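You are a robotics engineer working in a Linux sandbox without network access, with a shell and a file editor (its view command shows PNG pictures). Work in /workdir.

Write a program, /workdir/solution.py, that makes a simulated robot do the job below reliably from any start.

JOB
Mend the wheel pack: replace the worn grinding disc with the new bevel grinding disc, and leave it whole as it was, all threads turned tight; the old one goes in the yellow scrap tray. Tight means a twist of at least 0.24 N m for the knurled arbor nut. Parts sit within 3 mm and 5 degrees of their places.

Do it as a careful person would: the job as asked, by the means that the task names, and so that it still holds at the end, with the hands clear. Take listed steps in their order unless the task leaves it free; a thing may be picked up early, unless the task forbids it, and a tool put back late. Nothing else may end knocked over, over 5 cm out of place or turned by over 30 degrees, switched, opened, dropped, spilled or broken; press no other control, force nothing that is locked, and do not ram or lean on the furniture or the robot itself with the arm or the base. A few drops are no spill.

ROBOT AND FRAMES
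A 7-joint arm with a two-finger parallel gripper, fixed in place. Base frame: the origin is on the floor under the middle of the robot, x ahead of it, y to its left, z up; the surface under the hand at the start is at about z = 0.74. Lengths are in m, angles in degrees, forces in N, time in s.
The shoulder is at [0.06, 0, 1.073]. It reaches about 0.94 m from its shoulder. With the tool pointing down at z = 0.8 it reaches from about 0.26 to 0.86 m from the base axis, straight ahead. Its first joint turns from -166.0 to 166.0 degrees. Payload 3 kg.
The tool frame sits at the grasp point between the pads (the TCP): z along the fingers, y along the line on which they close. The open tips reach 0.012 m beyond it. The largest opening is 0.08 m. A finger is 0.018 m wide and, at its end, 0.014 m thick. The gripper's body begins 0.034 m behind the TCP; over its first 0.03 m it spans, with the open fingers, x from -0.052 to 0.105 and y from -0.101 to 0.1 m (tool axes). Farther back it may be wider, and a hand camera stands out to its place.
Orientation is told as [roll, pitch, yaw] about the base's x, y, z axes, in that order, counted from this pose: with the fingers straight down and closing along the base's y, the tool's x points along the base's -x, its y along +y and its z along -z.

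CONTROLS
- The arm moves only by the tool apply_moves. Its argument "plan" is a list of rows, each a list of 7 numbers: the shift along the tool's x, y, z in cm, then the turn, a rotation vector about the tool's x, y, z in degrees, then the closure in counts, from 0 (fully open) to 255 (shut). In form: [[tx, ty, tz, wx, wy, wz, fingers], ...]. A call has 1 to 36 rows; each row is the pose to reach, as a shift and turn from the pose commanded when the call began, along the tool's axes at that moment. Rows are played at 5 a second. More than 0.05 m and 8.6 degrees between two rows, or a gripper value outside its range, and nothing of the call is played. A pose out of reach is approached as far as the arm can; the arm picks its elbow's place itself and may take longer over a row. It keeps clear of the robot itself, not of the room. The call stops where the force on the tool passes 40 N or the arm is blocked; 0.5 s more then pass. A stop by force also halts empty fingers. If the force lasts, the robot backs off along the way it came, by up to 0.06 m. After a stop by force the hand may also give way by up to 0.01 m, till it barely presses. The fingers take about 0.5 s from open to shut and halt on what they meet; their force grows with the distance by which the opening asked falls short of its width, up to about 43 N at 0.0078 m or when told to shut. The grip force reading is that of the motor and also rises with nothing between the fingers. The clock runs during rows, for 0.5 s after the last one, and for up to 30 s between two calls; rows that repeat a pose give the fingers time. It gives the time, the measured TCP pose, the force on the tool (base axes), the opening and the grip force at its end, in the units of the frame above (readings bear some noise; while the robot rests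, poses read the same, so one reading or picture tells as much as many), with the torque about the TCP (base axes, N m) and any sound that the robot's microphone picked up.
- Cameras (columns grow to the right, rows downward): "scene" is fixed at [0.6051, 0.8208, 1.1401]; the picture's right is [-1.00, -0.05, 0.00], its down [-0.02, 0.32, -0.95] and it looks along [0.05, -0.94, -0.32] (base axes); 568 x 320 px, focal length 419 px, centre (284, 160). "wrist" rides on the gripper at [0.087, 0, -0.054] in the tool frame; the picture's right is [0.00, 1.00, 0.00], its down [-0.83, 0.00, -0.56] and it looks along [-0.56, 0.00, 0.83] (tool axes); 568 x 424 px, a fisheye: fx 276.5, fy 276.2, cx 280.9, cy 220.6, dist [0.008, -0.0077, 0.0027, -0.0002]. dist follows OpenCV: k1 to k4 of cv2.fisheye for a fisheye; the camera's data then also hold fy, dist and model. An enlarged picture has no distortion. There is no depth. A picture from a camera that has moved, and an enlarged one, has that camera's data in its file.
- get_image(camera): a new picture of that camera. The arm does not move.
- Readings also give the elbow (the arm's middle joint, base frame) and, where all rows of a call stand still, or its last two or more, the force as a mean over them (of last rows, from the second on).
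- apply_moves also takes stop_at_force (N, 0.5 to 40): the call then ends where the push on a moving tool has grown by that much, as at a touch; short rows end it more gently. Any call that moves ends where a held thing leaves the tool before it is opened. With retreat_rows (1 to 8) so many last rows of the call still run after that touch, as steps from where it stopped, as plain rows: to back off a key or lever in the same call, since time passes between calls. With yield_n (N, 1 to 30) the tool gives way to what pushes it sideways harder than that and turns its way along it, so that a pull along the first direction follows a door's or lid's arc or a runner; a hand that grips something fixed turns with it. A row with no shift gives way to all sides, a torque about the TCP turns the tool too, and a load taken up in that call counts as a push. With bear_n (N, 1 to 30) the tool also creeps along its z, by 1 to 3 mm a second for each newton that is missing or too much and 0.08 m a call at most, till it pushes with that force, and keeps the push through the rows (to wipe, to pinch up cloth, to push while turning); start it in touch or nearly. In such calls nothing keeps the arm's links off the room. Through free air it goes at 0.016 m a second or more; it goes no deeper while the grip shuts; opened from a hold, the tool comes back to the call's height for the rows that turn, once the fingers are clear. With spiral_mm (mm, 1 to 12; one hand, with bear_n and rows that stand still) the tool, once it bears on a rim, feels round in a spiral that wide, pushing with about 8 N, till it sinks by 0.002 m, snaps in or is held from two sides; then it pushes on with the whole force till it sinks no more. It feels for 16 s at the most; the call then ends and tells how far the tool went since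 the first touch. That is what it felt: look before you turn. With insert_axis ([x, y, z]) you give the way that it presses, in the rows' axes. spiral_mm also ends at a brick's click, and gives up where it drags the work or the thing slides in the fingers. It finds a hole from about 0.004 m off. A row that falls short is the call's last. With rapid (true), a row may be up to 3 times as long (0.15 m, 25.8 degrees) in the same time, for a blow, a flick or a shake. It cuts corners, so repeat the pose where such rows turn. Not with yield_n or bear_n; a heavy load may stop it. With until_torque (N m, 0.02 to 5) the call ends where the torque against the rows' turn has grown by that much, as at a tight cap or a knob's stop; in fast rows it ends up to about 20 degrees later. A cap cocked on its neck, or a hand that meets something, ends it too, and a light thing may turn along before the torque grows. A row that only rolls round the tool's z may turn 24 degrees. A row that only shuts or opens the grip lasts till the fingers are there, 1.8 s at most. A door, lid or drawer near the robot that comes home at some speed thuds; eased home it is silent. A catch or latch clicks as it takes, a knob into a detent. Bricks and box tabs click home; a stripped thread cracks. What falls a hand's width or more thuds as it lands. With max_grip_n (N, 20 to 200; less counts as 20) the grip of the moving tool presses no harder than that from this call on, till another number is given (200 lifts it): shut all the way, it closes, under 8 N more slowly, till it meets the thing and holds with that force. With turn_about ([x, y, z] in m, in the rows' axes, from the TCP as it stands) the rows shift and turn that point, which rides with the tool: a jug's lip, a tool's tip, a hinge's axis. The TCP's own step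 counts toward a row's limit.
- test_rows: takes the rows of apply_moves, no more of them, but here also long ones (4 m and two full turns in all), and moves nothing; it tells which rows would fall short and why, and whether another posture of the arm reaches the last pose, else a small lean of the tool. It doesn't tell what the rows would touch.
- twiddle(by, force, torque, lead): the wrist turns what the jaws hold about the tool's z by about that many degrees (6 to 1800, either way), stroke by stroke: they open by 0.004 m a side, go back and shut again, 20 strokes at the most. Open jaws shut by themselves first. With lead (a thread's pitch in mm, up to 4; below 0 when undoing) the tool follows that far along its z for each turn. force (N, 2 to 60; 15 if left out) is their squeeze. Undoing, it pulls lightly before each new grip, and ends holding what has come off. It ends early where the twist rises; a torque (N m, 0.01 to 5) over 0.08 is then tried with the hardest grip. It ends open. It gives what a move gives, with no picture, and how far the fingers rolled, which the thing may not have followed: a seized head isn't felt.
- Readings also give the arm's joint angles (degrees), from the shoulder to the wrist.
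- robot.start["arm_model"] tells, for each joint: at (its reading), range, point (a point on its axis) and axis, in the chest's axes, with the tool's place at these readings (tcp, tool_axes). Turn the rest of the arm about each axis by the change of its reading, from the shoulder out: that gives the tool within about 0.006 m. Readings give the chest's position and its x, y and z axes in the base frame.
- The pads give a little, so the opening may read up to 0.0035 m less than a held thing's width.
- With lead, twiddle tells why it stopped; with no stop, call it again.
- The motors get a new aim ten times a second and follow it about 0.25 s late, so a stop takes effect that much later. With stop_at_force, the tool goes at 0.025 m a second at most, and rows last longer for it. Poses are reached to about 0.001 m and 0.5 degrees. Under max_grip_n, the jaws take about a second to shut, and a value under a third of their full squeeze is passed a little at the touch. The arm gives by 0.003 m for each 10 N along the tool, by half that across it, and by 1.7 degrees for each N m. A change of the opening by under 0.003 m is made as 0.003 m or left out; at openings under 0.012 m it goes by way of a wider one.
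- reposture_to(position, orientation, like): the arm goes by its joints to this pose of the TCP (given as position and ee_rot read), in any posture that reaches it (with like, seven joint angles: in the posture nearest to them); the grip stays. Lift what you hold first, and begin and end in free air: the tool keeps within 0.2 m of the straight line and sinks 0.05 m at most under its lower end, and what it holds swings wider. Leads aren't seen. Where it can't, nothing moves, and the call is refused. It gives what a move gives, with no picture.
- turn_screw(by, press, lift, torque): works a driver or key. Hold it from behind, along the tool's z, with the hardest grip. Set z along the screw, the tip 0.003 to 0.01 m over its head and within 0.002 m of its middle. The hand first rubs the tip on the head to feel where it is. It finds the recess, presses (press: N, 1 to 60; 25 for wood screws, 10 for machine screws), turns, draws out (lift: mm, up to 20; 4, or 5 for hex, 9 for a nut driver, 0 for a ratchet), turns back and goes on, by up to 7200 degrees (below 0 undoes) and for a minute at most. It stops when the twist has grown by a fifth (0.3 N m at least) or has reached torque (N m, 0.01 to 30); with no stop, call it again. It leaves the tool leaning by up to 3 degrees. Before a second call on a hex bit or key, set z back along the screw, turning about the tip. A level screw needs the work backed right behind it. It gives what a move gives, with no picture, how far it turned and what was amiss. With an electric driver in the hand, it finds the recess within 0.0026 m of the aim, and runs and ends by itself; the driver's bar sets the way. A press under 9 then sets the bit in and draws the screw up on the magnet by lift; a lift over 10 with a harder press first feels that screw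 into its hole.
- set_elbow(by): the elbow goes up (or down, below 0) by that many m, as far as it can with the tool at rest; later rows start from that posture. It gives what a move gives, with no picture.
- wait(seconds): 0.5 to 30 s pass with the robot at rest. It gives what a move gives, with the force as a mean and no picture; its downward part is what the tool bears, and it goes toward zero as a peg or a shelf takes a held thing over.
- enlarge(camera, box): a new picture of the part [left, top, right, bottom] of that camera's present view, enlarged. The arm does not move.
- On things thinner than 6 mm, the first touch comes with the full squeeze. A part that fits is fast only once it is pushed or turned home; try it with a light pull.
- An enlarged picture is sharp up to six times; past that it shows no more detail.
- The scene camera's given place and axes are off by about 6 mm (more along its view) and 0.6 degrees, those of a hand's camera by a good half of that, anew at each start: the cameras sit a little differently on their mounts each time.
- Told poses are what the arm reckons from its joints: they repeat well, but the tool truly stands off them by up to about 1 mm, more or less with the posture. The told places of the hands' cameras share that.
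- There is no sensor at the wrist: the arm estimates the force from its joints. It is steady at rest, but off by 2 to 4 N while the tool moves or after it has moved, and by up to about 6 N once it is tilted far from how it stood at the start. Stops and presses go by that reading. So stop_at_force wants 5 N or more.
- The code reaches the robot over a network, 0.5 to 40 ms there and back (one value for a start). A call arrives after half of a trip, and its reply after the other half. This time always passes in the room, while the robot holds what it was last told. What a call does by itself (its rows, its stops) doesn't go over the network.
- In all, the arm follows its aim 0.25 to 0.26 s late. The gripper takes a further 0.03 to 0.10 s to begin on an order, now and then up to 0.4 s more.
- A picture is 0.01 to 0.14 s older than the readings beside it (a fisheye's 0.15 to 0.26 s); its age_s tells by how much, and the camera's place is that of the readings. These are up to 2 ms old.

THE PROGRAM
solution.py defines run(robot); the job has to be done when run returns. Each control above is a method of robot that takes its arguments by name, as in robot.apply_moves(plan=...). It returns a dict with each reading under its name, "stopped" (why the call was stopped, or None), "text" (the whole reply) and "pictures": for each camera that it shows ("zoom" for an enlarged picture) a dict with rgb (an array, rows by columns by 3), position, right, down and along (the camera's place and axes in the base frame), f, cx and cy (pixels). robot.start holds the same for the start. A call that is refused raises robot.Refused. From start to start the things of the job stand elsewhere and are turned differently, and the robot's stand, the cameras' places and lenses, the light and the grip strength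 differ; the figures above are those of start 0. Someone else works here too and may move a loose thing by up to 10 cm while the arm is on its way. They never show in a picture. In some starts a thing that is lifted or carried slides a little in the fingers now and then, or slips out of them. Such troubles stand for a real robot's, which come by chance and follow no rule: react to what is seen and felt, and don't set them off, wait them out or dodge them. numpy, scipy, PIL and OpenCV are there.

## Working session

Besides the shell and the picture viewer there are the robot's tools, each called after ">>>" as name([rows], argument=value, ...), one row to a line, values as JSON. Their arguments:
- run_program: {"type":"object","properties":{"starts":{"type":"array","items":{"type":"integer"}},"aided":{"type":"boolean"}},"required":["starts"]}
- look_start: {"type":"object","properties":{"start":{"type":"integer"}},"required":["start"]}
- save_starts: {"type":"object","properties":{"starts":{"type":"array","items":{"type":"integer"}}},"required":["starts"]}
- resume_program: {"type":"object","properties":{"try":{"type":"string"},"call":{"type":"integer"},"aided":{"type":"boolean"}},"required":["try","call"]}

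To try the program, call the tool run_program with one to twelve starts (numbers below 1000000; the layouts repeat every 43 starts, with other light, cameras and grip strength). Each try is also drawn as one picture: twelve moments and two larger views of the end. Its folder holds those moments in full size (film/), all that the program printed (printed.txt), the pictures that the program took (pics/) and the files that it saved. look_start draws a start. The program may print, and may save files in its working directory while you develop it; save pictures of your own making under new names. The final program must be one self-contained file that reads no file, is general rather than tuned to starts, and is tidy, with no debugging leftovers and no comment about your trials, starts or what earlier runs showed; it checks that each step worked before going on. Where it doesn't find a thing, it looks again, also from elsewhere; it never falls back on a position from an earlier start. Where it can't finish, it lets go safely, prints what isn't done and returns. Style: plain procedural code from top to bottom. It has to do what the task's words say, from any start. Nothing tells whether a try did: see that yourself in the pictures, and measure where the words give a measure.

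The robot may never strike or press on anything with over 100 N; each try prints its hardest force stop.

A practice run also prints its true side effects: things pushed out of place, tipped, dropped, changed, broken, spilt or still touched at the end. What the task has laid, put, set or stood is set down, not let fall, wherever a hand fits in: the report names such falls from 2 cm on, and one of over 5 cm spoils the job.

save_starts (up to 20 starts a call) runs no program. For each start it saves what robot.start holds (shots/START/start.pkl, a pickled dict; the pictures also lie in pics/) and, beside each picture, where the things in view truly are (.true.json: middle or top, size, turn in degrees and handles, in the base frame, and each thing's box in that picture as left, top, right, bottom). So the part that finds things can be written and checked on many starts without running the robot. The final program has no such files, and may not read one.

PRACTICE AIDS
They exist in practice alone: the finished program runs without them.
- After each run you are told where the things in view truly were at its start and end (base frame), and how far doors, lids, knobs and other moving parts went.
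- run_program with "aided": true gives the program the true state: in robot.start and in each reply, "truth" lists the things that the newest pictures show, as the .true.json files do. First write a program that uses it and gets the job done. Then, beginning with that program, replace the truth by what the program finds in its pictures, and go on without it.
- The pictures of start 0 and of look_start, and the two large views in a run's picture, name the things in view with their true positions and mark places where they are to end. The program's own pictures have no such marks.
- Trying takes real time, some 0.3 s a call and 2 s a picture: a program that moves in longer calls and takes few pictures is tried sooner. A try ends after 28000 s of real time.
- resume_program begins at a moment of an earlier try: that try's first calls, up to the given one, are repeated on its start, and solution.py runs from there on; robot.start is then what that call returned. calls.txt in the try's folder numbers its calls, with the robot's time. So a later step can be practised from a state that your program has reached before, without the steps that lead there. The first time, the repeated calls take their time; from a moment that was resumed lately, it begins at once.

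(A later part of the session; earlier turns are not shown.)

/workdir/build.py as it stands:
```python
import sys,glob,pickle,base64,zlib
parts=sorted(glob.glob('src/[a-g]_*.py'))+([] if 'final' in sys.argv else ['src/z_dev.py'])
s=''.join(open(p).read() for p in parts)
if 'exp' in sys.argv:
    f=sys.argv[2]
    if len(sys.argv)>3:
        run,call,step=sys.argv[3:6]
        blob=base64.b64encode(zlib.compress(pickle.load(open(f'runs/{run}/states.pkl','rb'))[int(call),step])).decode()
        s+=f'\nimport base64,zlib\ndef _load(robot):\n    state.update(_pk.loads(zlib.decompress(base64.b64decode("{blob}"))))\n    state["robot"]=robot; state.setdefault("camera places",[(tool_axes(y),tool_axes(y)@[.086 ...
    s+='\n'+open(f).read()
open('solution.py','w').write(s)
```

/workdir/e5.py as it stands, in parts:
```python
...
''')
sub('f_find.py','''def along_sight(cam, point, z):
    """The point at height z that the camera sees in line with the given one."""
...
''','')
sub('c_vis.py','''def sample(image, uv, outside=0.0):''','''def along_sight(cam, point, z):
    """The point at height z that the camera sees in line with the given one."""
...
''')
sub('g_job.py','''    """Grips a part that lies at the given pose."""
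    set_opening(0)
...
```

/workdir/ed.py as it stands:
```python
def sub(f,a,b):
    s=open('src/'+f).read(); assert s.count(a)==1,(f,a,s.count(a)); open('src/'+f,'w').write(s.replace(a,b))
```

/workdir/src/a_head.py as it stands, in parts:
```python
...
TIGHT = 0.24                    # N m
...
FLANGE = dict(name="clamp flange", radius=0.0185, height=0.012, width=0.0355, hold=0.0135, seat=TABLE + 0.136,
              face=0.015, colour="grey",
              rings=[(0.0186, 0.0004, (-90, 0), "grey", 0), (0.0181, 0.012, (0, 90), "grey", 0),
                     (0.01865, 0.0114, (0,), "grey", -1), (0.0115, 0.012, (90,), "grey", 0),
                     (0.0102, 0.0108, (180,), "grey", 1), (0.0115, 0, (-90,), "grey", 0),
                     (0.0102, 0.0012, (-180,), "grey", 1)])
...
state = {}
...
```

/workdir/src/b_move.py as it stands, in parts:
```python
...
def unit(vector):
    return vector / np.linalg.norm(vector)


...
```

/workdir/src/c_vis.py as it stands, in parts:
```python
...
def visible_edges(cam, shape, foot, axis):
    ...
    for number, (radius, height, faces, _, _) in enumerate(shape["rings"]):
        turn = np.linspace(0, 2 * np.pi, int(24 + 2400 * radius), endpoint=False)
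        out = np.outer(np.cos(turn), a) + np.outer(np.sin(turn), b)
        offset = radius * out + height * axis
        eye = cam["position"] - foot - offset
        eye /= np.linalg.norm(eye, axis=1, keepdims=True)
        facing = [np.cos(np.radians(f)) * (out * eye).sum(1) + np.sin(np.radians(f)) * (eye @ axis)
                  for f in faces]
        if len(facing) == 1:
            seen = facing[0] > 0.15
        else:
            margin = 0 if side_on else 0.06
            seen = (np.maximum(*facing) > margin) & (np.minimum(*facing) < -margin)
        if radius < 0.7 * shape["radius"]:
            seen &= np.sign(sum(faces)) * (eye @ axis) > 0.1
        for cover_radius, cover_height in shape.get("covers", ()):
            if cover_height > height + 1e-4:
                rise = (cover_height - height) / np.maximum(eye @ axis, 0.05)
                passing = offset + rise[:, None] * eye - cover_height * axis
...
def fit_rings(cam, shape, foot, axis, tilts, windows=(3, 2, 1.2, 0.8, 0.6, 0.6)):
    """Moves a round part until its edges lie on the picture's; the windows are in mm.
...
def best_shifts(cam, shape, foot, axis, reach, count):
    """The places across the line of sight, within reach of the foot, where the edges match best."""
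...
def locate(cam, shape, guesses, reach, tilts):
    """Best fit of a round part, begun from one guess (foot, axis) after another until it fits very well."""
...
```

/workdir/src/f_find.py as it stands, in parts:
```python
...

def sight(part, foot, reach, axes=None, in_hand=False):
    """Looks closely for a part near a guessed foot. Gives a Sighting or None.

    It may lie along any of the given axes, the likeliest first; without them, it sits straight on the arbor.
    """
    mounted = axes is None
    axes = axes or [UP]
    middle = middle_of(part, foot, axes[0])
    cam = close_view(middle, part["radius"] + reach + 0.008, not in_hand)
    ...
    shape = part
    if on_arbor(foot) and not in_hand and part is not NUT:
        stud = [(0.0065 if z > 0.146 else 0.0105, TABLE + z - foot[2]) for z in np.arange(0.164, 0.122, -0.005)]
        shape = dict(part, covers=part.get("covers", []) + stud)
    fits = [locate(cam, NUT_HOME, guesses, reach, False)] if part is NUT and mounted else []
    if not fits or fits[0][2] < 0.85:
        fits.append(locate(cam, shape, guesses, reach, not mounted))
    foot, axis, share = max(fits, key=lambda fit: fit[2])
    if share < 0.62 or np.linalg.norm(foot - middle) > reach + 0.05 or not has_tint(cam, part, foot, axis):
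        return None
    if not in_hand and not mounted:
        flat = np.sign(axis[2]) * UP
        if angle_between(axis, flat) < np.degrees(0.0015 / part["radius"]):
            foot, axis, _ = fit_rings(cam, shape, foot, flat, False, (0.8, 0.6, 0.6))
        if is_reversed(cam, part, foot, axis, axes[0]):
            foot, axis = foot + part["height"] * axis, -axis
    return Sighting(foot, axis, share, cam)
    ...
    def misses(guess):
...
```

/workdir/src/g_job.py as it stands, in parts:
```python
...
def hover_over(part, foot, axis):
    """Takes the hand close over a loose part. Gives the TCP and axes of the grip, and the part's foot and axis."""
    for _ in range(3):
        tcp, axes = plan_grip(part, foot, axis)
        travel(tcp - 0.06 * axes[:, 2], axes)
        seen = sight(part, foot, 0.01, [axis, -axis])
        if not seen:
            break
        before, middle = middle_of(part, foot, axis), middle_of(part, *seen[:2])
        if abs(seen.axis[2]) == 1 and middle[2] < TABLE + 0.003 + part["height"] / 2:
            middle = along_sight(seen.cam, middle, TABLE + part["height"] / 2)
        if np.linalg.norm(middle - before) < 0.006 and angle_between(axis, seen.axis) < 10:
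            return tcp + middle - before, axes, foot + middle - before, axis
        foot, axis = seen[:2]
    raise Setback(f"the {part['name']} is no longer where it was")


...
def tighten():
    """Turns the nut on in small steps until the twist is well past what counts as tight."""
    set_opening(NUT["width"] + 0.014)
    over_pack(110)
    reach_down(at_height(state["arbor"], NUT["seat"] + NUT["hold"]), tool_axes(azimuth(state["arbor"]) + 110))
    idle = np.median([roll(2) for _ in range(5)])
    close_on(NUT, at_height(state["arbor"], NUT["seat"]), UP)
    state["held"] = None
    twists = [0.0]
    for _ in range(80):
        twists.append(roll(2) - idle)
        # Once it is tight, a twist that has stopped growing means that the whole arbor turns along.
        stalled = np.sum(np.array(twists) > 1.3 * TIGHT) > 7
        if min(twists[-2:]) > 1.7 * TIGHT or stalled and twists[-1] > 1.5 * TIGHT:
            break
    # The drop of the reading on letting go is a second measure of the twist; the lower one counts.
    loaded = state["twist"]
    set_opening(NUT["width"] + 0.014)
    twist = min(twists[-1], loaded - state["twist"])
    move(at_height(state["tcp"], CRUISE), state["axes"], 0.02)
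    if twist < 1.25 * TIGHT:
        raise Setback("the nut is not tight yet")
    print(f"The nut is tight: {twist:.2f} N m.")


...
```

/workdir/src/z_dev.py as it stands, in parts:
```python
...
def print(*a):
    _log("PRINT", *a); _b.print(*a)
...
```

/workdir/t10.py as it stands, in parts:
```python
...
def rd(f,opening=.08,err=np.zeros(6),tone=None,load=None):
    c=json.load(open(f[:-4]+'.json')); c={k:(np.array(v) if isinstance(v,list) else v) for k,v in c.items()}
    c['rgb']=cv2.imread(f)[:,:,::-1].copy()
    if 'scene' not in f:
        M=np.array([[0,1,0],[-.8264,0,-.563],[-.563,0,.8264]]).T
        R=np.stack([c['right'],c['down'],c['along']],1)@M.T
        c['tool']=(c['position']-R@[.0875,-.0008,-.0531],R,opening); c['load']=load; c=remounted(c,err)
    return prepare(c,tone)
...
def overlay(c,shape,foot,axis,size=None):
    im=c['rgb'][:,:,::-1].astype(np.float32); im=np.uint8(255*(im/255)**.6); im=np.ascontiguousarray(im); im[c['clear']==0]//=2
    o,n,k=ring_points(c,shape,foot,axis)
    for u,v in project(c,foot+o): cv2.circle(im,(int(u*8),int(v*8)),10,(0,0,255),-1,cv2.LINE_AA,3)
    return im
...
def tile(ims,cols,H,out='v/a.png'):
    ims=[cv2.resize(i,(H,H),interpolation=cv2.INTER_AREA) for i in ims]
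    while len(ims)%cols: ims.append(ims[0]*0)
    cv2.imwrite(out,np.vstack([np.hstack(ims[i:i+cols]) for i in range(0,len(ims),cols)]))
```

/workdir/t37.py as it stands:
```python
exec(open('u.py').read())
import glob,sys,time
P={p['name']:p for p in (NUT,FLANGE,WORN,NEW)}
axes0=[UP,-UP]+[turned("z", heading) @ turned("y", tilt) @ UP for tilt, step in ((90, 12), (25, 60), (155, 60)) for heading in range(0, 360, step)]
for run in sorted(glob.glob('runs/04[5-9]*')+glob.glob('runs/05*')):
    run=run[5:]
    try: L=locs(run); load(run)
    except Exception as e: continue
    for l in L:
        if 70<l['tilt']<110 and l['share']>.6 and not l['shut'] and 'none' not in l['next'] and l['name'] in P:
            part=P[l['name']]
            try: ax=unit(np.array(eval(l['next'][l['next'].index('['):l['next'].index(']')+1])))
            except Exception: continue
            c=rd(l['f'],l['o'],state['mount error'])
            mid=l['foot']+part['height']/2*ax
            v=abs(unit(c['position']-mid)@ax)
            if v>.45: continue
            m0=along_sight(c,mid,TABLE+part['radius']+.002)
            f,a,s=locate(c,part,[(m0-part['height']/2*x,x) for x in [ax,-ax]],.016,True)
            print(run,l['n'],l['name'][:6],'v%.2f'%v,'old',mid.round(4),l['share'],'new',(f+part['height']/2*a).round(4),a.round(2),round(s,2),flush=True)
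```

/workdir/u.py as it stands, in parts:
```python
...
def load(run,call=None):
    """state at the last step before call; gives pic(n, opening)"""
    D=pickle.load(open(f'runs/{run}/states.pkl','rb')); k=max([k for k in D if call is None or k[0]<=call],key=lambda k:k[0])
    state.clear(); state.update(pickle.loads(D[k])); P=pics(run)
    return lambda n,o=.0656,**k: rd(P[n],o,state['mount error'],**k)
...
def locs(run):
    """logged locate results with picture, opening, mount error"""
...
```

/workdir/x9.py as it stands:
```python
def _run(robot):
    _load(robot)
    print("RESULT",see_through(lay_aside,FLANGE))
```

```bash
cd /workdir && cut -c1-190 runs/053_start129/log.txt | head -90
```

```text
    136 get_image wrist 
STEP lay_aside ['clamp flange'] call 136
STEP pick_up ['clamp flange'] call 136
    137 t382 mv1 g100  [0.5352, 0.0114, 0.945] [0.0, 0.2, 1.3] F [-0.6, 1.6, -1.0] Tz 0.03 o 0.049 j [-20, -1, 21, 141, 1, 41, 0] e0.00  
    139 get_image wrist 
  > likely_spots [[0.544, -0.006, 0.754], [0.472, 0.002, 0.754], [0.604, 0.012, 0.754], [0.804, 0.042, 0.754]] 0.2s
    141 enlarge wrist [211, 110, 303, 202]
  > locate ('clamp flange', [0.5357, 0.0101, 0.758], 'tilt 91.5 share 0.82', 'tint', True) 0.3s
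  > sight [0.08, -1.0, -0.03] 0.4s
  > match_sides (0.161, [[0.7347, -0.2444], 66.5, 0.3597]) 0.4s
    142 test_rows every row is in reach
  > plan_grip ([0.5361, 0.0041, 0.7659], 'spin 4 lean 0') 0.1s
    143 t386 mv1 g100  [0.5359, 0.0039, 0.9452] [-0.4, -0.1, 4.9] F [-1.8, 1.6, 0.4] Tz -0.07 o 0.049 j [-20, -1, 21, 141, 0, 40, -4] e0.00  
    144 t387 mv4 g100  [0.5361, 0.0053, 0.8263] [0.2, -0.1, 4.4] F [-1.3, 1.6, 1.2] Tz -0.12 o 0.049 j [-21, 16, 19, 142, -13, 23, 6] e-0.03  
    146 enlarge wrist [201, 155, 339, 293]
  > locate ('clamp flange', [0.5362, 0.0108, 0.7569], 'tilt 92.7 share 0.73', 'tint', True) 0.2s
  > sight [0.11, -0.99, -0.05] 0.2s
    147 t389 mv2 g100  [0.5367, 0.005, 0.7897] [0.2, -0.1, 4.4] F [-1.0, 1.7, -0.2] Tz -0.01 o 0.049 j [-18, 22, 15, 140, -18, 19, 9] e-0.04  
    148 t391 mv7 g100 7 [0.5368, 0.0049, 0.7645] [-0.1, 0.4, 4.9] F [-0.2, 1.9, -0.8] Tz 0.03 o 0.049 j [-15, 27, 12, 139, -20, 17, 10] e-0.04  
    149 t392 mv1 g255  [0.5368, 0.005, 0.7646] [-0.1, 0.4, 4.9] F [-0.1, 2.0, -0.8] Tz 0.01 o 0.0119 j [-15, 27, 12, 139, -20, 17, 10] e-0.04  
    150 t393 mv4 g255  [0.5369, 0.0046, 0.8143] [0.2, -0.2, 4.9] F [-1.4, -0.1, -0.6] Tz 0.04 o 0.0 j [-20, 18, 18, 141, -14, 22, 6] e-0.04 stopped in row 4: the held thing left the tool; th
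PRINT Setback: the clamp flange slipped out of the fingers.
STEP back_off [] call 150
    151 t394 mv1 g226  [0.5369, 0.0046, 0.8141] [0.2, -0.2, 4.9] F [-1.2, 0.1, -0.6] Tz 0.05 o 0.0099 j [-19, 18, 18, 141, -14, 22, 6] e-0.04  
    152 t398 mv14 g226  [0.5369, 0.0047, 0.9451] [0.2, -0.2, 4.9] F [0.7, 0.3, -1.8] Tz -0.03 o 0.0099 j [-22, -1, 23, 141, 1, 40, -5] e0.00  
STEP lay_aside ['clamp flange'] call 152
STEP pick_up ['clamp flange'] call 152
    153 t399 mv1 g100  [0.537, 0.0047, 0.9451] [0.2, -0.2, 4.9] F [0.7, 0.2, -1.8] Tz -0.04 o 0.049 j [-22, -1, 23, 141, 1, 40, -5] e0.00  
    154 t399 mv1 g100  [0.5371, 0.0047, 0.9451] [-0.1, 0.2, 0.3] F [0.8, 0.1, -2.0] Tz -0.11 o 0.049 j [-22, -1, 23, 140, 0, 41, 0] e0.00  
    156 get_image wrist 
  > likely_spots [[0.535, -0.005, 0.754], [0.493, 0.091, 0.754], [0.603, 0.015, 0.754], [0.801, 0.049, 0.754]] 0.1s
    158 enlarge wrist [221, 100, 309, 188]
  > locate ('clamp flange', [0.5294, 0.0103, 0.7595], 'tilt 90.6 share 0.75', 'tint', True) 4.6s
  > sight [0.09, -1.0, -0.01] 4.6s
  > match_sides (0.161, [[0.7348, -0.2448], 66.5, 0.3606]) 0.5s
    159 test_rows every row is in reach
  > plan_grip ([0.53, 0.0043, 0.7675], 'spin 5 lean 0') 0.1s
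    160 t408 mv1 g100  [0.5295, 0.0046, 0.9449] [0.0, 0.1, 5.5] F [0.2, 0.5, -0.6] Tz -0.07 o 0.049 j [-22, -2, 23, 142, 1, 40, -6] e0.01  
    161 t409 mv4 g100  [0.5303, 0.0049, 0.8269] [-0.2, -0.3, 4.9] F [-0.7, 0.4, 1.6] Tz 0.05 o 0.049 j [-19, 16, 18, 143, -13, 22, 5] e-0.03  
    163 enlarge wrist [203, 153, 343, 293]
  > locate ('clamp flange', [0.5283, -0.0018, 0.7629], 'tilt 89.8 share 0.58', 'tint', True) 0.2s
  > sight none 0.2s
PRINT Setback: the clamp flange is no longer where it was.
STEP back_off [] call 163
    164 t411 mv1 g98  [0.5302, 0.0046, 0.8271] [-0.1, -0.4, 4.9] F [-0.7, 0.2, 1.4] Tz 0.07 o 0.049 j [-19, 16, 18, 143, -13, 22, 5] e-0.03  
    165 t414 mv12 g98  [0.5306, 0.0043, 0.9446] [-0.1, -0.4, 4.9] F [-0.1, 0.0, -0.9] Tz -0.08 o 0.049 j [-21, -2, 22, 142, 1, 40, -5] e0.00  
STEP lay_aside ['clamp flange'] call 165
STEP pick_up ['clamp flange'] call 165
    166 t415 mv1 g100  [0.5307, 0.0043, 0.9445] [-0.1, -0.4, 4.9] F [-0.1, 0.0, -0.8] Tz -0.07 o 0.049 j [-21, -2, 22, 142, 1, 40, -5] e0.00  
    167 t415 mv1 g100  [0.5295, 0.01, 0.9459] [0.1, 0.2, 1.3] F [-0.9, 0.5, 0.2] Tz 0.01 o 0.049 j [-21, -2, 22, 142, 1, 41, -1] e0.00  
    169 get_image wrist 
  > likely_spots [[0.533, -0.006, 0.754], [0.491, 0.09, 0.754], [0.605, 0.018, 0.754], [0.809, 0.044, 0.754]] 0.1s
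    171 enlarge wrist [212, 104, 304, 196]
  > locate ('clamp flange', [0.5292, 0.0103, 0.7594], 'tilt 90.7 share 0.74', 'tint', True) 4.3s
  > sight [0.09, -1.0, -0.01] 4.4s
    173 enlarge wrist [320, 66, 412, 158]
  > locate ('clamp flange', [0.4956, 0.0928, 0.7443], 'tilt 24.0 share 0.42', 'tint', True) 4.3s
  > sight none 4.4s
    175 enlarge wrist [241, 175, 323, 257]
  > locate ('clamp flange', [0.6165, 0.0173, 0.7767], 'tilt 155.7 share 0.44', 'tint', False) 4.4s
  > sight none 4.5s
    177 enlarge wrist [258, 291, 330, 363]
  > locate ('clamp flange', [0.7812, 0.0325, 0.7641], 'tilt 93.5 share 0.53', 'tint', True) 4.3s
  > sight none 4.3s
    179 enlarge wrist [214, 256, 286, 328]
  > locate ('clamp flange', [0.7151, -0.0232, 0.7698], 'tilt 91.6 share 0.31', 'tint', True) 4.2s
  > sight none 4.2s
    181 enlarge wrist [258, 268, 330, 340]
  > locate ('clamp flange', [0.7625, 0.031, 0.7602], 'tilt 90.0 share 0.42', 'tint', True) 4.3s
  > sight none 4.4s
  > match_sides (0.161, [[0.7349, -0.2455], 66.0, 0.3553]) 0.6s
    182 test_rows every row is in reach
  > plan_grip ([0.5297, 0.0043, 0.7674], 'spin 5 lean 0') 0.1s
    183 t450 mv1 g100  [0.5306, 0.0045, 0.9449] [0.1, 0.2, 5.1] F [-0.6, 0.3, 0.2] Tz -0.03 o 0.049 j [-21, -2, 22, 142, 1, 41, -6] e0.00  
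    184 t452 mv4 g100  [0.5303, 0.0033, 0.827] [-0.2, -0.2, 5.0] F [-0.8, 0.4, -2.8] Tz -0.01 o 0.049 j [-22, 16, 20, 143, -14, 23, 6] e-0.04  
    186 enlarge wrist [205, 153, 345, 293]
  > locate ('clamp flange', [0.5282, -0.0019, 0.7632], 'tilt 89.8 share 0.61', 'tint', True) 0.2s
  > sight none 0.2s
PRINT Setback: the clamp flange is no longer where it was.
STEP back_off [] call 186
    187 t453 mv1 g98  [0.5302, 0.0035, 0.8274] [-0.1, -0.3, 5.0] F [-0.5, 0.2, -2.4] Tz -0.03 o 0.049 j [-22, 16, 20, 143, -14, 23, 6] e-0.04  
    188 t456 mv12 g98  [0.5303, 0.0034, 0.9455] [-0.1, -0.3, 5.0] F [0.1, 2.2, -0.7] Tz 0.03 o 0.049 j [-24, -2, 25, 142, 2, 40, -6] e0.01  
STEP lay_aside ['clamp flange'] call 188
STEP pick_up ['clamp flange'] call 188
    189 t457 mv1 g100  [0.5304, 0.0034, 0.9453] [-0.1, -0.3, 5.0] F [0.0, 2.1, -0.7] Tz 0.02 o 0.049 j [-24, -2, 25, 142, 1, 40, -6] e0.01  
    190 t458 mv1 g100  [0.5289, 0.0108, 0.944] [-0.1, 0.3, 1.4] F [0.8, 1.8, 0.4] Tz 0.03 o 0.049 j [-24, -2, 25, 142, 1, 40, -1] e0.01  
    192 get_image wrist 
  > likely_spots [[0.533, -0.006, 0.754], [0.491, 0.09, 0.754], [0.605, 0.02, 0.754], [0.811, 0.044, 0.754]] 0.2s
    194 enlarge wrist [211, 104, 305, 198]
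  > locate ('clamp flange', [0.5292, 0.0103, 0.7592], 'tilt 90.7 share 0.71', 'tint', True) 4.3s
```

```bash
cd /workdir && cat > t38.py <<'E'
exec(open('u.py').read())
ims=[]
for run,n in (('053_start129',163),('053_start129',146),('053_start129',158)):
    L=locs(run); load(run); l=[l for l in L if l['n']==n][0]
    part=FLANGE
    ax=unit(np.array([.09,-1,0]))
    c=rd(l['f'],l['o'],state['mount error']); f0=np.array([.5294,.0103,.7585]) if n!=146 else np.array([.5357,.0101,.758])
    f,a,s=locate(c,part,[(f0,ax),(f0+.012*ax,-ax)],.01,True)
    ims.append(overlay(c,part,f,a)); print(n,s,f,a,misses(c,part,f,a) if s else '')
    print([ (x-f0).round(4) for x in best_shifts(c,part,f0,ax,.01,4)])
    f,a,s=fit_rings(c,part,f0,ax,True)
    ims.append(overlay(c,part,f,a)); print(n,s,f,a,misses(c,part,f,a) if s else '')
tile(ims,3,520)
E
python t38.py
```

```text
163 0.5789473684210527 [ 0.528  -0.0007  0.7629] [-0.09    0.9959  0.0029] 0:+0.00(36/55) 1:-0.05(22/31) 2:+0.70(1/28)
[array([-0.0004,  0.0009, -0.0002]), array([0.0076, 0.0019, 0.0055]), array([-0.0079,  0.0006, -0.0055]), array([-0.001 ,  0.0058, -0.0002])]
163 0.5752212389380531 [0.5268 0.0115 0.7631] [ 0.087  -0.9962  0.002 ] 0:+0.00(33/55) 1:+0.00(26/30) 2:+0.60(4/28)
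146 0.6194690265486725 [0.5361 0.0113 0.7567] [ 0.0636 -0.998   0.0002] 0:+0.05(32/55) 1:+0.00(25/30) 2:+0.60(5/28)
[array([-0.0004,  0.0016, -0.0002]), array([0.0025, 0.0015, 0.0018]), array([0.0059, 0.002 , 0.0043]), array([-0.0016, -0.0095, -0.0017])]
146 0.7288135593220338 [0.5359 0.0119 0.7569] [ 0.108  -0.9931 -0.0465] 0:+0.00(51/60) 1:-0.32(15/30) 2:+0.15(19/28)
158 0.7520661157024794 [0.5291 0.0114 0.7595] [ 0.09   -0.9959 -0.0105] 0:-0.05(46/60) 1:-0.05(32/32) 2:+0.55(6/29)
[array([0.0002, 0.0009, 0.0001]), array([0.0055, 0.0016, 0.0018]), array([ 0.0009, -0.0047,  0.0002]), array([ 0.0015, -0.0082,  0.0004])]
158 0.7520661157024794 [0.5291 0.0114 0.7595] [ 0.09   -0.9959 -0.0106] 0:-0.05(47/60) 1:-0.02(32/32) 2:+0.55(6/29)
```

View /workdir/v/a.png

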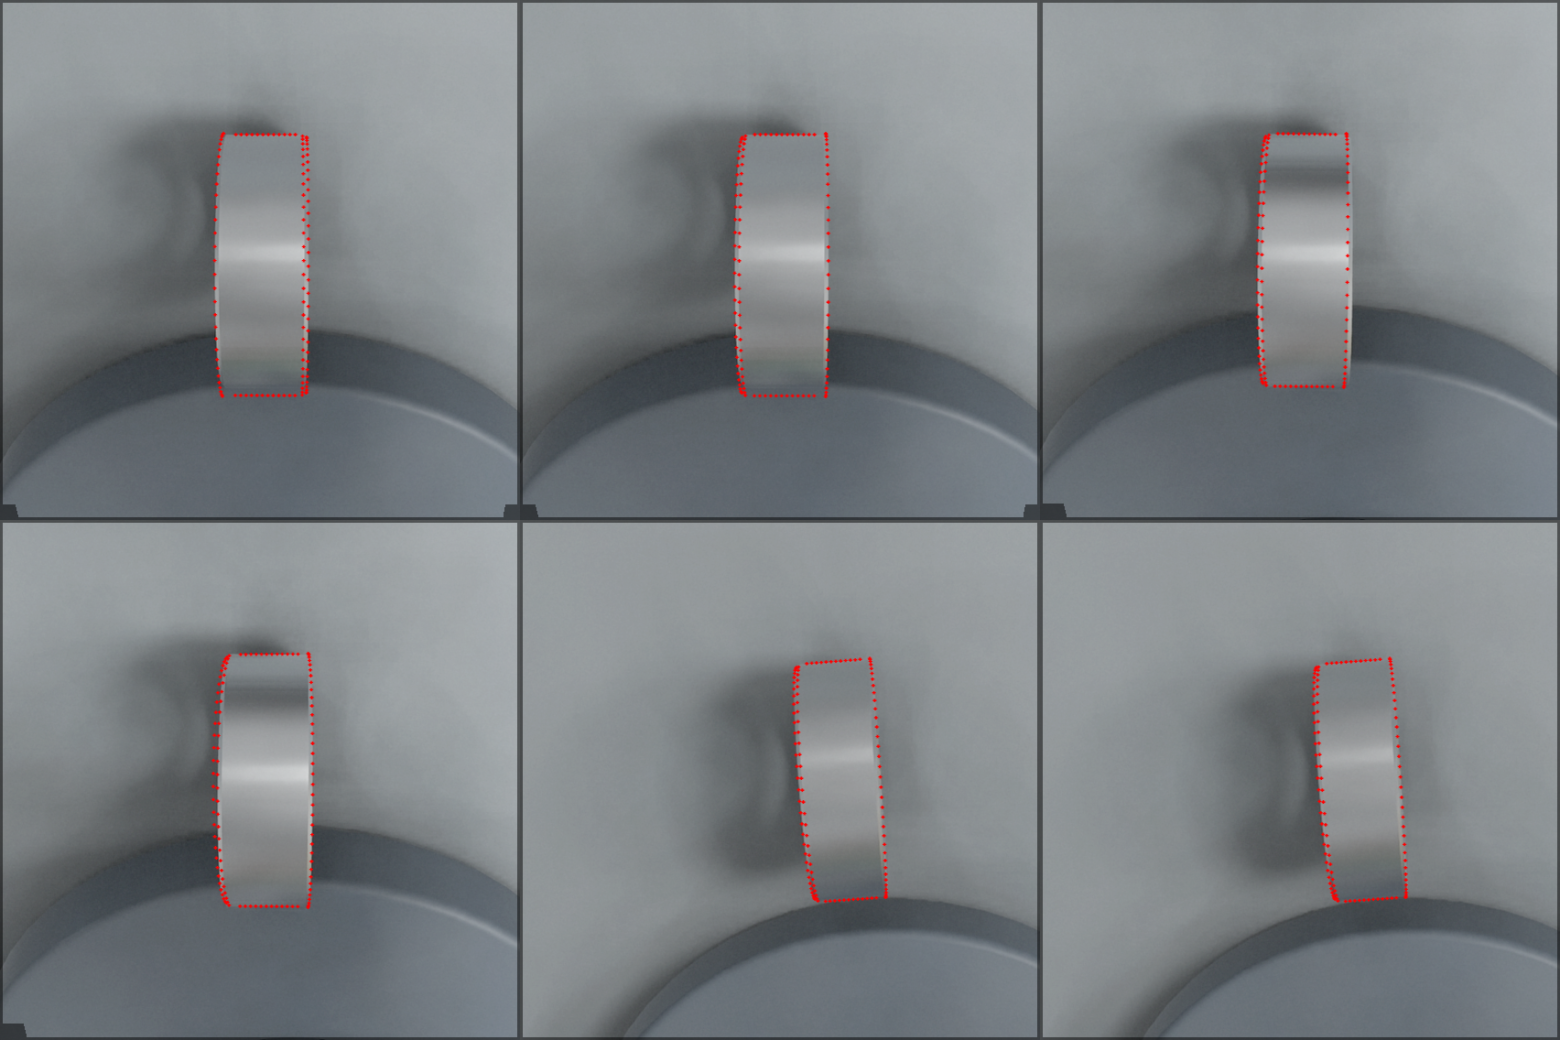

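```bash
cd /workdir && cat > e8.py <<'E'
from ed import sub
sub('c_vis.py','''        if len(facing) == 1:
            seen = facing[0] > 0.15
''','''        if len(facing) == 1:
            seen = (facing[0] > 0.15) & (not side_on)
''')
sub('f_find.py','def sight(part, foot, reach, axes=None, in_hand=False):','def sight(part, foot, reach, axes=None, in_hand=False, least_share=0.62):')
sub('f_find.py','''    if share < 0.62 or np.linalg''','''    if share < least_share or np.linalg''')
sub('g_job.py','''        seen = sight(part, foot, 0.01, [axis, -axis])
''','''        seen = sight(part, foot, 0.01, [axis, -axis], least_share=0.5)
''')
sub('g_job.py','''        if min(twists[-2:]) > 1.7 * TIGHT or stalled and twists[-1] > 1.5 * TIGHT:
''','''        steady = min(twists[-2:]) > 1.7 * TIGHT and np.mean(twists[-4:]) > 1.4 * TIGHT
        if steady or stalled and twists[-1] > 1.5 * TIGHT:
''')
E
python e8.py && python t38.py && timeout 500 python t37.py && python build.py exp x9.py 051_start129 133 lay_aside && python -c "import solution"
```

```text
163 0.7093023255813954 [ 0.5281 -0.0007  0.7628] [-0.0897  0.996   0.0023] 0:+0.00(35/55) 1:-0.05(22/31)
[array([-0.0004,  0.0016, -0.0002]), array([0.0076, 0.0019, 0.0055]), array([-0.001 ,  0.0058, -0.0002]), array([ 0.0013, -0.0089,  0.0002])]
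163 0.7294117647058823 [0.5268 0.0116 0.7631] [ 0.0891 -0.996  -0.0013] 0:+0.00(33/55) 1:+0.00(26/30)
146 0.9021739130434783 [ 0.5372 -0.0002  0.7564] [-0.0965  0.9947  0.0367] 0:+0.00(54/56) 1:+0.00(29/36)
[array([-0.0004,  0.0016, -0.0002]), array([0.003 , 0.0022, 0.0023]), array([0.0059, 0.0027, 0.0043]), array([-0.0016, -0.0095, -0.0017])]
146 0.8555555555555555 [0.5359 0.0121 0.7569] [ 0.099  -0.9944 -0.0376] 0:-0.05(51/60) 1:+0.05(25/30)
158 0.9347826086956522 [0.5291 0.0114 0.7597] [ 0.0892 -0.996  -0.0095] 0:-0.05(46/60) 1:+0.00(32/32)
[array([0.0002, 0.0009, 0.0001]), array([0.0055, 0.0016, 0.0018]), array([-0.0051,  0.0002, -0.0016]), array([ 0.0015, -0.0096,  0.0004])]
158 0.9347826086956522 [0.5291 0.0114 0.7597] [ 0.0892 -0.996  -0.0095] 0:-0.05(46/60) 1:+0.00(32/32)
046_start112 275 arbor  v0.05 old [0.6428 0.6168 0.7668] 0.77 new [0.6434 0.6131 0.7606] [0.04 1.   0.  ] 0.33
046_start112 385 arbor  v0.11 old [0.6513 0.5849 0.7822] 0.63 new [0.6505 0.5859 0.7687] [ 0.99  0.17 -0.01] 0.33
046_start112 455 arbor  v0.11 old [0.6367 0.599  0.7794] 0.66 new [0.6322 0.5947 0.7846] [ 0.69 -0.72  0.05] 0.57
046_start112 493 arbor  v0.06 old [0.3852 0.4615 0.7497] 1.0 new [0.3824 0.4587 0.7576] [ 0.68 -0.73 -0.  ] 0.94
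046_start112 558 arbor  v0.06 old [0.383  0.4579 0.7524] 1.0 new [0.3809 0.4564 0.7565] [ 0.69 -0.72  0.  ] 0.95
051_start124 248 arbor  v0.06 old [0.3251 0.404  0.7504] 1.0 new [0.3249 0.4014 0.7567] [ 0.71 -0.71 -0.  ] 0.95
051_start129 81 clamp  v0.09 old [0.5379 0.0043 0.7546] 0.72 new [0.5362 0.0056 0.7574] [ 0.07 -1.   -0.02] 0.97
051_start129 89 clamp  v0.01 old [0.8409 0.0264 0.7697] 1.0 new [0.8539 0.0164 0.7646] [-0.02  1.    0.02] 0.56
051_start129 102 clamp  v0.07 old [0.5293 0.0049 0.7734] 0.75 new [0.5365 0.0053 0.7566] [-0.07  1.    0.02] 0.98
051_start129 106 clamp  v0.03 old [0.7611 0.0134 0.7537] 0.83 new [0.763  0.014  0.7495] [-0.01  1.    0.  ] 0.38
051_start129 118 clamp  v0.28 old [0.5362 0.0053 0.7561] 0.74 new [0.5356 0.0061 0.7569] [ 0.07 -1.    0.  ] 0.93
051_start129 131 clamp  v0.09 old [0.5364 0.0041 0.7574] 0.65 new [0.5357 0.0054 0.7583] [ 0.07 -1.   -0.01] 1.0
051_start129 138 clamp  v0.12 old [ 0.5347 -0.0073  0.7676] 0.78 new [0.5357 0.0054 0.7582] [ 0.07 -1.   -0.01] 0.99
051_start129 145 clamp  v0.12 old [ 0.5347 -0.0073  0.7673] 0.82 new [0.5356 0.0054 0.7585] [ 0.07 -1.   -0.01] 1.0
051_start129 152 clamp  v0.12 old [ 0.5346 -0.0073  0.7673] 0.77 new [0.5356 0.0054 0.7585] [ 0.07 -1.   -0.01] 1.0
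051_start129 159 clamp  v0.13 old [ 0.5346 -0.0073  0.7672] 0.78 new [0.5356 0.0054 0.7585] [ 0.07 -1.   -0.01] 1.0
051_start129 166 clamp  v0.12 old [ 0.5347 -0.0074  0.7676] 0.72 new [0.5356 0.0054 0.7585] [ 0.07 -1.   -0.01] 1.0
051_start129 172 clamp  v0.02 old [0.8045 0.0237 0.7737] 0.79 new [0.8475 0.0258 0.7435] [-0.03  1.   -0.  ] 0.62
051_start129 183 clamp  v0.09 old [ 0.53   -0.0072  0.7736] 0.77 new [0.5363 0.0057 0.7568] [ 0.07 -1.   -0.02] 0.99
051_start129 188 clamp  v0.05 old [ 0.5384 -0.0072  0.7619] 0.83 new [0.5357 0.0054 0.7586] [ 0.07 -1.   -0.01] 0.96
052_start129 141 clamp  v0.09 old [0.5361 0.0041 0.7579] 0.85 new [0.5357 0.0054 0.7583] [ 0.07 -1.   -0.01] 1.0
052_start129 146 clamp  v0.08 old [0.5368 0.0047 0.7569] 0.73 new [0.5366 0.0056 0.7567] [-0.1   0.99  0.04] 0.92
052_start129 170 clamp  v0.33 old [ 0.479  -0.0363  0.7569] 0.86 new [ 0.4786 -0.0352  0.7567] [ 0.94 -0.35 -0.  ] 0.9
052_start129 175 clamp  v0.03 old [ 0.4787 -0.0364  0.7586] 0.76 new [ 0.4786 -0.0353  0.7585] [-0.94  0.34  0.01] 0.87
052_start129 197 clamp  v0.33 old [ 0.4787 -0.0355  0.757 ] 0.87 new [ 0.4783 -0.0343  0.7568] [ 0.94 -0.35 -0.  ] 0.92
052_start129 202 clamp  v0.02 old [ 0.4788 -0.0359  0.7585] 0.78 new [ 0.4787 -0.0347  0.7584] [-0.94  0.35  0.01] 0.85
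052_start129 225 clamp  v0.33 old [ 0.4793 -0.0357  0.7569] 0.87 new [ 0.4789 -0.0346  0.7567] [ 0.94 -0.35 -0.  ] 0.93
052_start129 230 clamp  v0.03 old [ 0.4792 -0.0359  0.7586] 0.76 new [ 0.4789 -0.0347  0.7585] [-0.94  0.34  0.01] 0.86
052_start129 254 clamp  v0.24 old [ 0.4592 -0.0263  0.7572] 0.85 new [ 0.459  -0.0252  0.7569] [-0.63  0.77  0.  ] 0.9
052_start129 259 clamp  v0.04 old [ 0.4588 -0.0267  0.7585] 0.79 new [ 0.4586 -0.0256  0.7585] [-0.65  0.76  0.01] 0.79
052_start129 281 clamp  v0.33 old [ 0.4791 -0.0348  0.7569] 0.84 new [ 0.4788 -0.0336  0.7566] [ 0.94 -0.35 -0.  ] 0.9
052_start129 286 clamp  v0.02 old [ 0.4788 -0.0353  0.7586] 0.79 new [ 0.4785 -0.0341  0.7586] [ 0.93 -0.36  0.  ] 0.88
052_start129 309 clamp  v0.33 old [ 0.4795 -0.0353  0.7575] 0.87 new [ 0.4793 -0.0342  0.7573] [-0.94  0.35  0.  ] 0.95
052_start129 314 clamp  v0.03 old [ 0.4795 -0.0357  0.7589] 0.77 new [ 0.4793 -0.0346  0.7588] [-0.94  0.34  0.01] 0.86
052_start129 338 clamp  v0.33 old [ 0.479  -0.0358  0.7574] 0.86 new [ 0.4786 -0.0347  0.7572] [ 0.94 -0.35 -0.  ] 0.91
052_start129 343 clamp  v0.03 old [ 0.4788 -0.0359  0.7584] 0.78 new [ 0.4785 -0.0347  0.7582] [-0.94  0.34  0.01] 0.86
052_start129 367 clamp  v0.33 old [ 0.4799 -0.0362  0.7572] 0.85 new [ 0.4796 -0.0351  0.757 ] [ 0.94 -0.34 -0.  ] 0.91
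052_start129 372 clamp  v0.03 old [ 0.4797 -0.0367  0.7587] 0.78 new [ 0.4796 -0.0356  0.7586] [-0.94  0.34  0.01] 0.86
052_start129 395 clamp  v0.33 old [ 0.4798 -0.0355  0.757 ] 0.85 new [ 0.4794 -0.0344  0.7568] [ 0.94 -0.35 -0.  ] 0.91
052_start129 400 clamp  v0.03 old [ 0.4795 -0.0359  0.7587] 0.79 new [ 0.4794 -0.0348  0.7585] [-0.94  0.34  0.01] 0.83
052_start129 423 clamp  v0.33 old [ 0.4798 -0.0355  0.7571] 0.87 new [ 0.4794 -0.0344  0.7569] [ 0.94 -0.35  0.  ] 0.9
052_start129 428 clamp  v0.03 old [ 0.4796 -0.036   0.7585] 0.77 new [ 0.4794 -0.0348  0.7583] [-0.94  0.34  0.01] 0.87
052_start129 451 clamp  v0.33 old [ 0.479  -0.0372  0.7578] 0.84 new [ 0.4786 -0.0361  0.7578] [ 0.94 -0.35 -0.  ] 0.89
052_start129 456 clamp  v0.03 old [ 0.4787 -0.0374  0.7593] 0.79 new [ 0.4785 -0.0363  0.7592] [-0.94  0.34  0.01] 0.85
052_start129 479 clamp  v0.33 old [ 0.4776 -0.0375  0.758 ] 0.86 new [ 0.4772 -0.0364  0.7578] [ 0.94 -0.35  0.  ] 0.91
052_start129 484 clamp  v0.03 old [ 0.4777 -0.038   0.7594] 0.78 new [ 0.4776 -0.0369  0.7592] [-0.94  0.34  0.01] 0.87
052_start129 507 clamp  v0.33 old [ 0.4817 -0.0284  0.7577] 0.86 new [ 0.4813 -0.0273  0.7574] [ 0.94 -0.35 -0.  ] 0.93
052_start129 512 clamp  v0.03 old [ 0.4817 -0.0287  0.7593] 0.8 new [ 0.4814 -0.0276  0.7592] [ 0.94 -0.35  0.  ] 0.89
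052_start129 535 clamp  v0.33 old [ 0.4801 -0.0327  0.7579] 0.85 new [ 0.4798 -0.0317  0.7578] [-0.94  0.35 -0.  ] 0.96
052_start129 540 clamp  v0.03 old [ 0.4801 -0.0331  0.7594] 0.81 new [ 0.4797 -0.032   0.7594] [ 0.94 -0.35 -0.  ] 0.88
052_start129 566 clamp  v0.33 old [ 0.4833 -0.0232  0.7582] 0.87 new [ 0.483  -0.0221  0.7584] [-0.94  0.35 -0.  ] 0.88
052_start129 572 clamp  v0.00 old [ 0.4836 -0.0232  0.759 ] 0.7 new [ 0.4834 -0.0221  0.7591] [-0.93  0.37  0.02] 0.85
052_start129 596 clamp  v0.32 old [ 0.4802 -0.0328  0.7577] 0.79 new [ 0.4799 -0.0318  0.7577] [-0.93  0.36  0.  ] 0.95
052_start129 601 clamp  v0.06 old [ 0.4687 -0.029   0.7593] 0.77 new [ 0.4797 -0.0322  0.7591] [-0.94  0.34  0.01] 0.88
052_start129 623 clamp  v0.04 old [0.4799 0.0025 0.7574] 0.66 new [0.4796 0.0039 0.7574] [-0.04 -1.    0.05] 0.85
053_start129 141 clamp  v0.09 old [0.5362 0.0041 0.7578] 0.82 new [0.5357 0.0054 0.7582] [ 0.07 -1.   -0.01] 1.0
053_start129 146 clamp  v0.09 old [0.5369 0.0048 0.7566] 0.73 new [0.5366 0.0058 0.7566] [-0.1   0.99  0.04] 0.9
053_start129 158 clamp  v0.05 old [0.5299 0.0043 0.7594] 0.75 new [0.5296 0.0054 0.7596] [ 0.09 -1.   -0.01] 0.93
053_start129 171 clamp  v0.07 old [0.5297 0.0043 0.7593] 0.74 new [0.5294 0.0054 0.7594] [ 0.09 -1.   -0.01] 0.9
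053_start129 194 clamp  v0.07 old [0.5297 0.0043 0.7591] 0.71 new [0.5295 0.0051 0.7591] [-0.09  1.    0.01] 0.92
053_start129 217 clamp  v0.07 old [0.5299 0.0044 0.7593] 0.74 new [0.5296 0.0055 0.7593] [ 0.09 -1.   -0.01] 0.92
053_start129 240 clamp  v0.07 old [0.5301 0.0043 0.759 ] 0.74 new [0.5298 0.0054 0.759 ] [ 0.09 -1.   -0.01] 0.89
053_start129 263 clamp  v0.07 old [0.5298 0.0044 0.7592] 0.74 new [0.5296 0.0055 0.7592] [ 0.09 -1.   -0.01] 0.91
```

>>> resume_program(try="051_start129", call=133)

```text
start 129: the program ran to its end; ended at 433 s after 51 calls; force stops 0; side effects: none; picture: runs/054_start129/film.png
truly, at the start (base frame, m): grinding arbor middle [0.619, 0.014, 0.822], turned -79.0 degrees; flat grinding disc middle [0.619, 0.014, 0.804], turned -79.0 degrees; red spacer middle [0.619, 0.014, 0.817], turned -79.0 degrees; conical grinding disc middle [0.619, 0.014, 0.834], turned -79.0 degrees; purple spacer middle [0.619, 0.014, 0.853], turned -79.0 degrees; bevel grinding disc middle [0.755, -0.248, 0.759], turned 98.0 degrees; clamp flange middle [0.619, 0.014, 0.882], turned -79.0 degrees; knurled arbor nut middle [0.619, 0.014, 0.896], turned -79.0 degrees; worn grinding disc middle [0.619, 0.014, 0.869], turned -79.0 degrees; yellow scrap tray top [0.613, 0.194, 0.744], turned -117.0 degrees; scrap tray middle [0.613, 0.194, 0.754], turned -117.0 degrees
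truly, at the end (base frame, m): 
Setback: the clamp flange slipped out of the fingers.
RESULT True
sim time 432.5 calls 184
```

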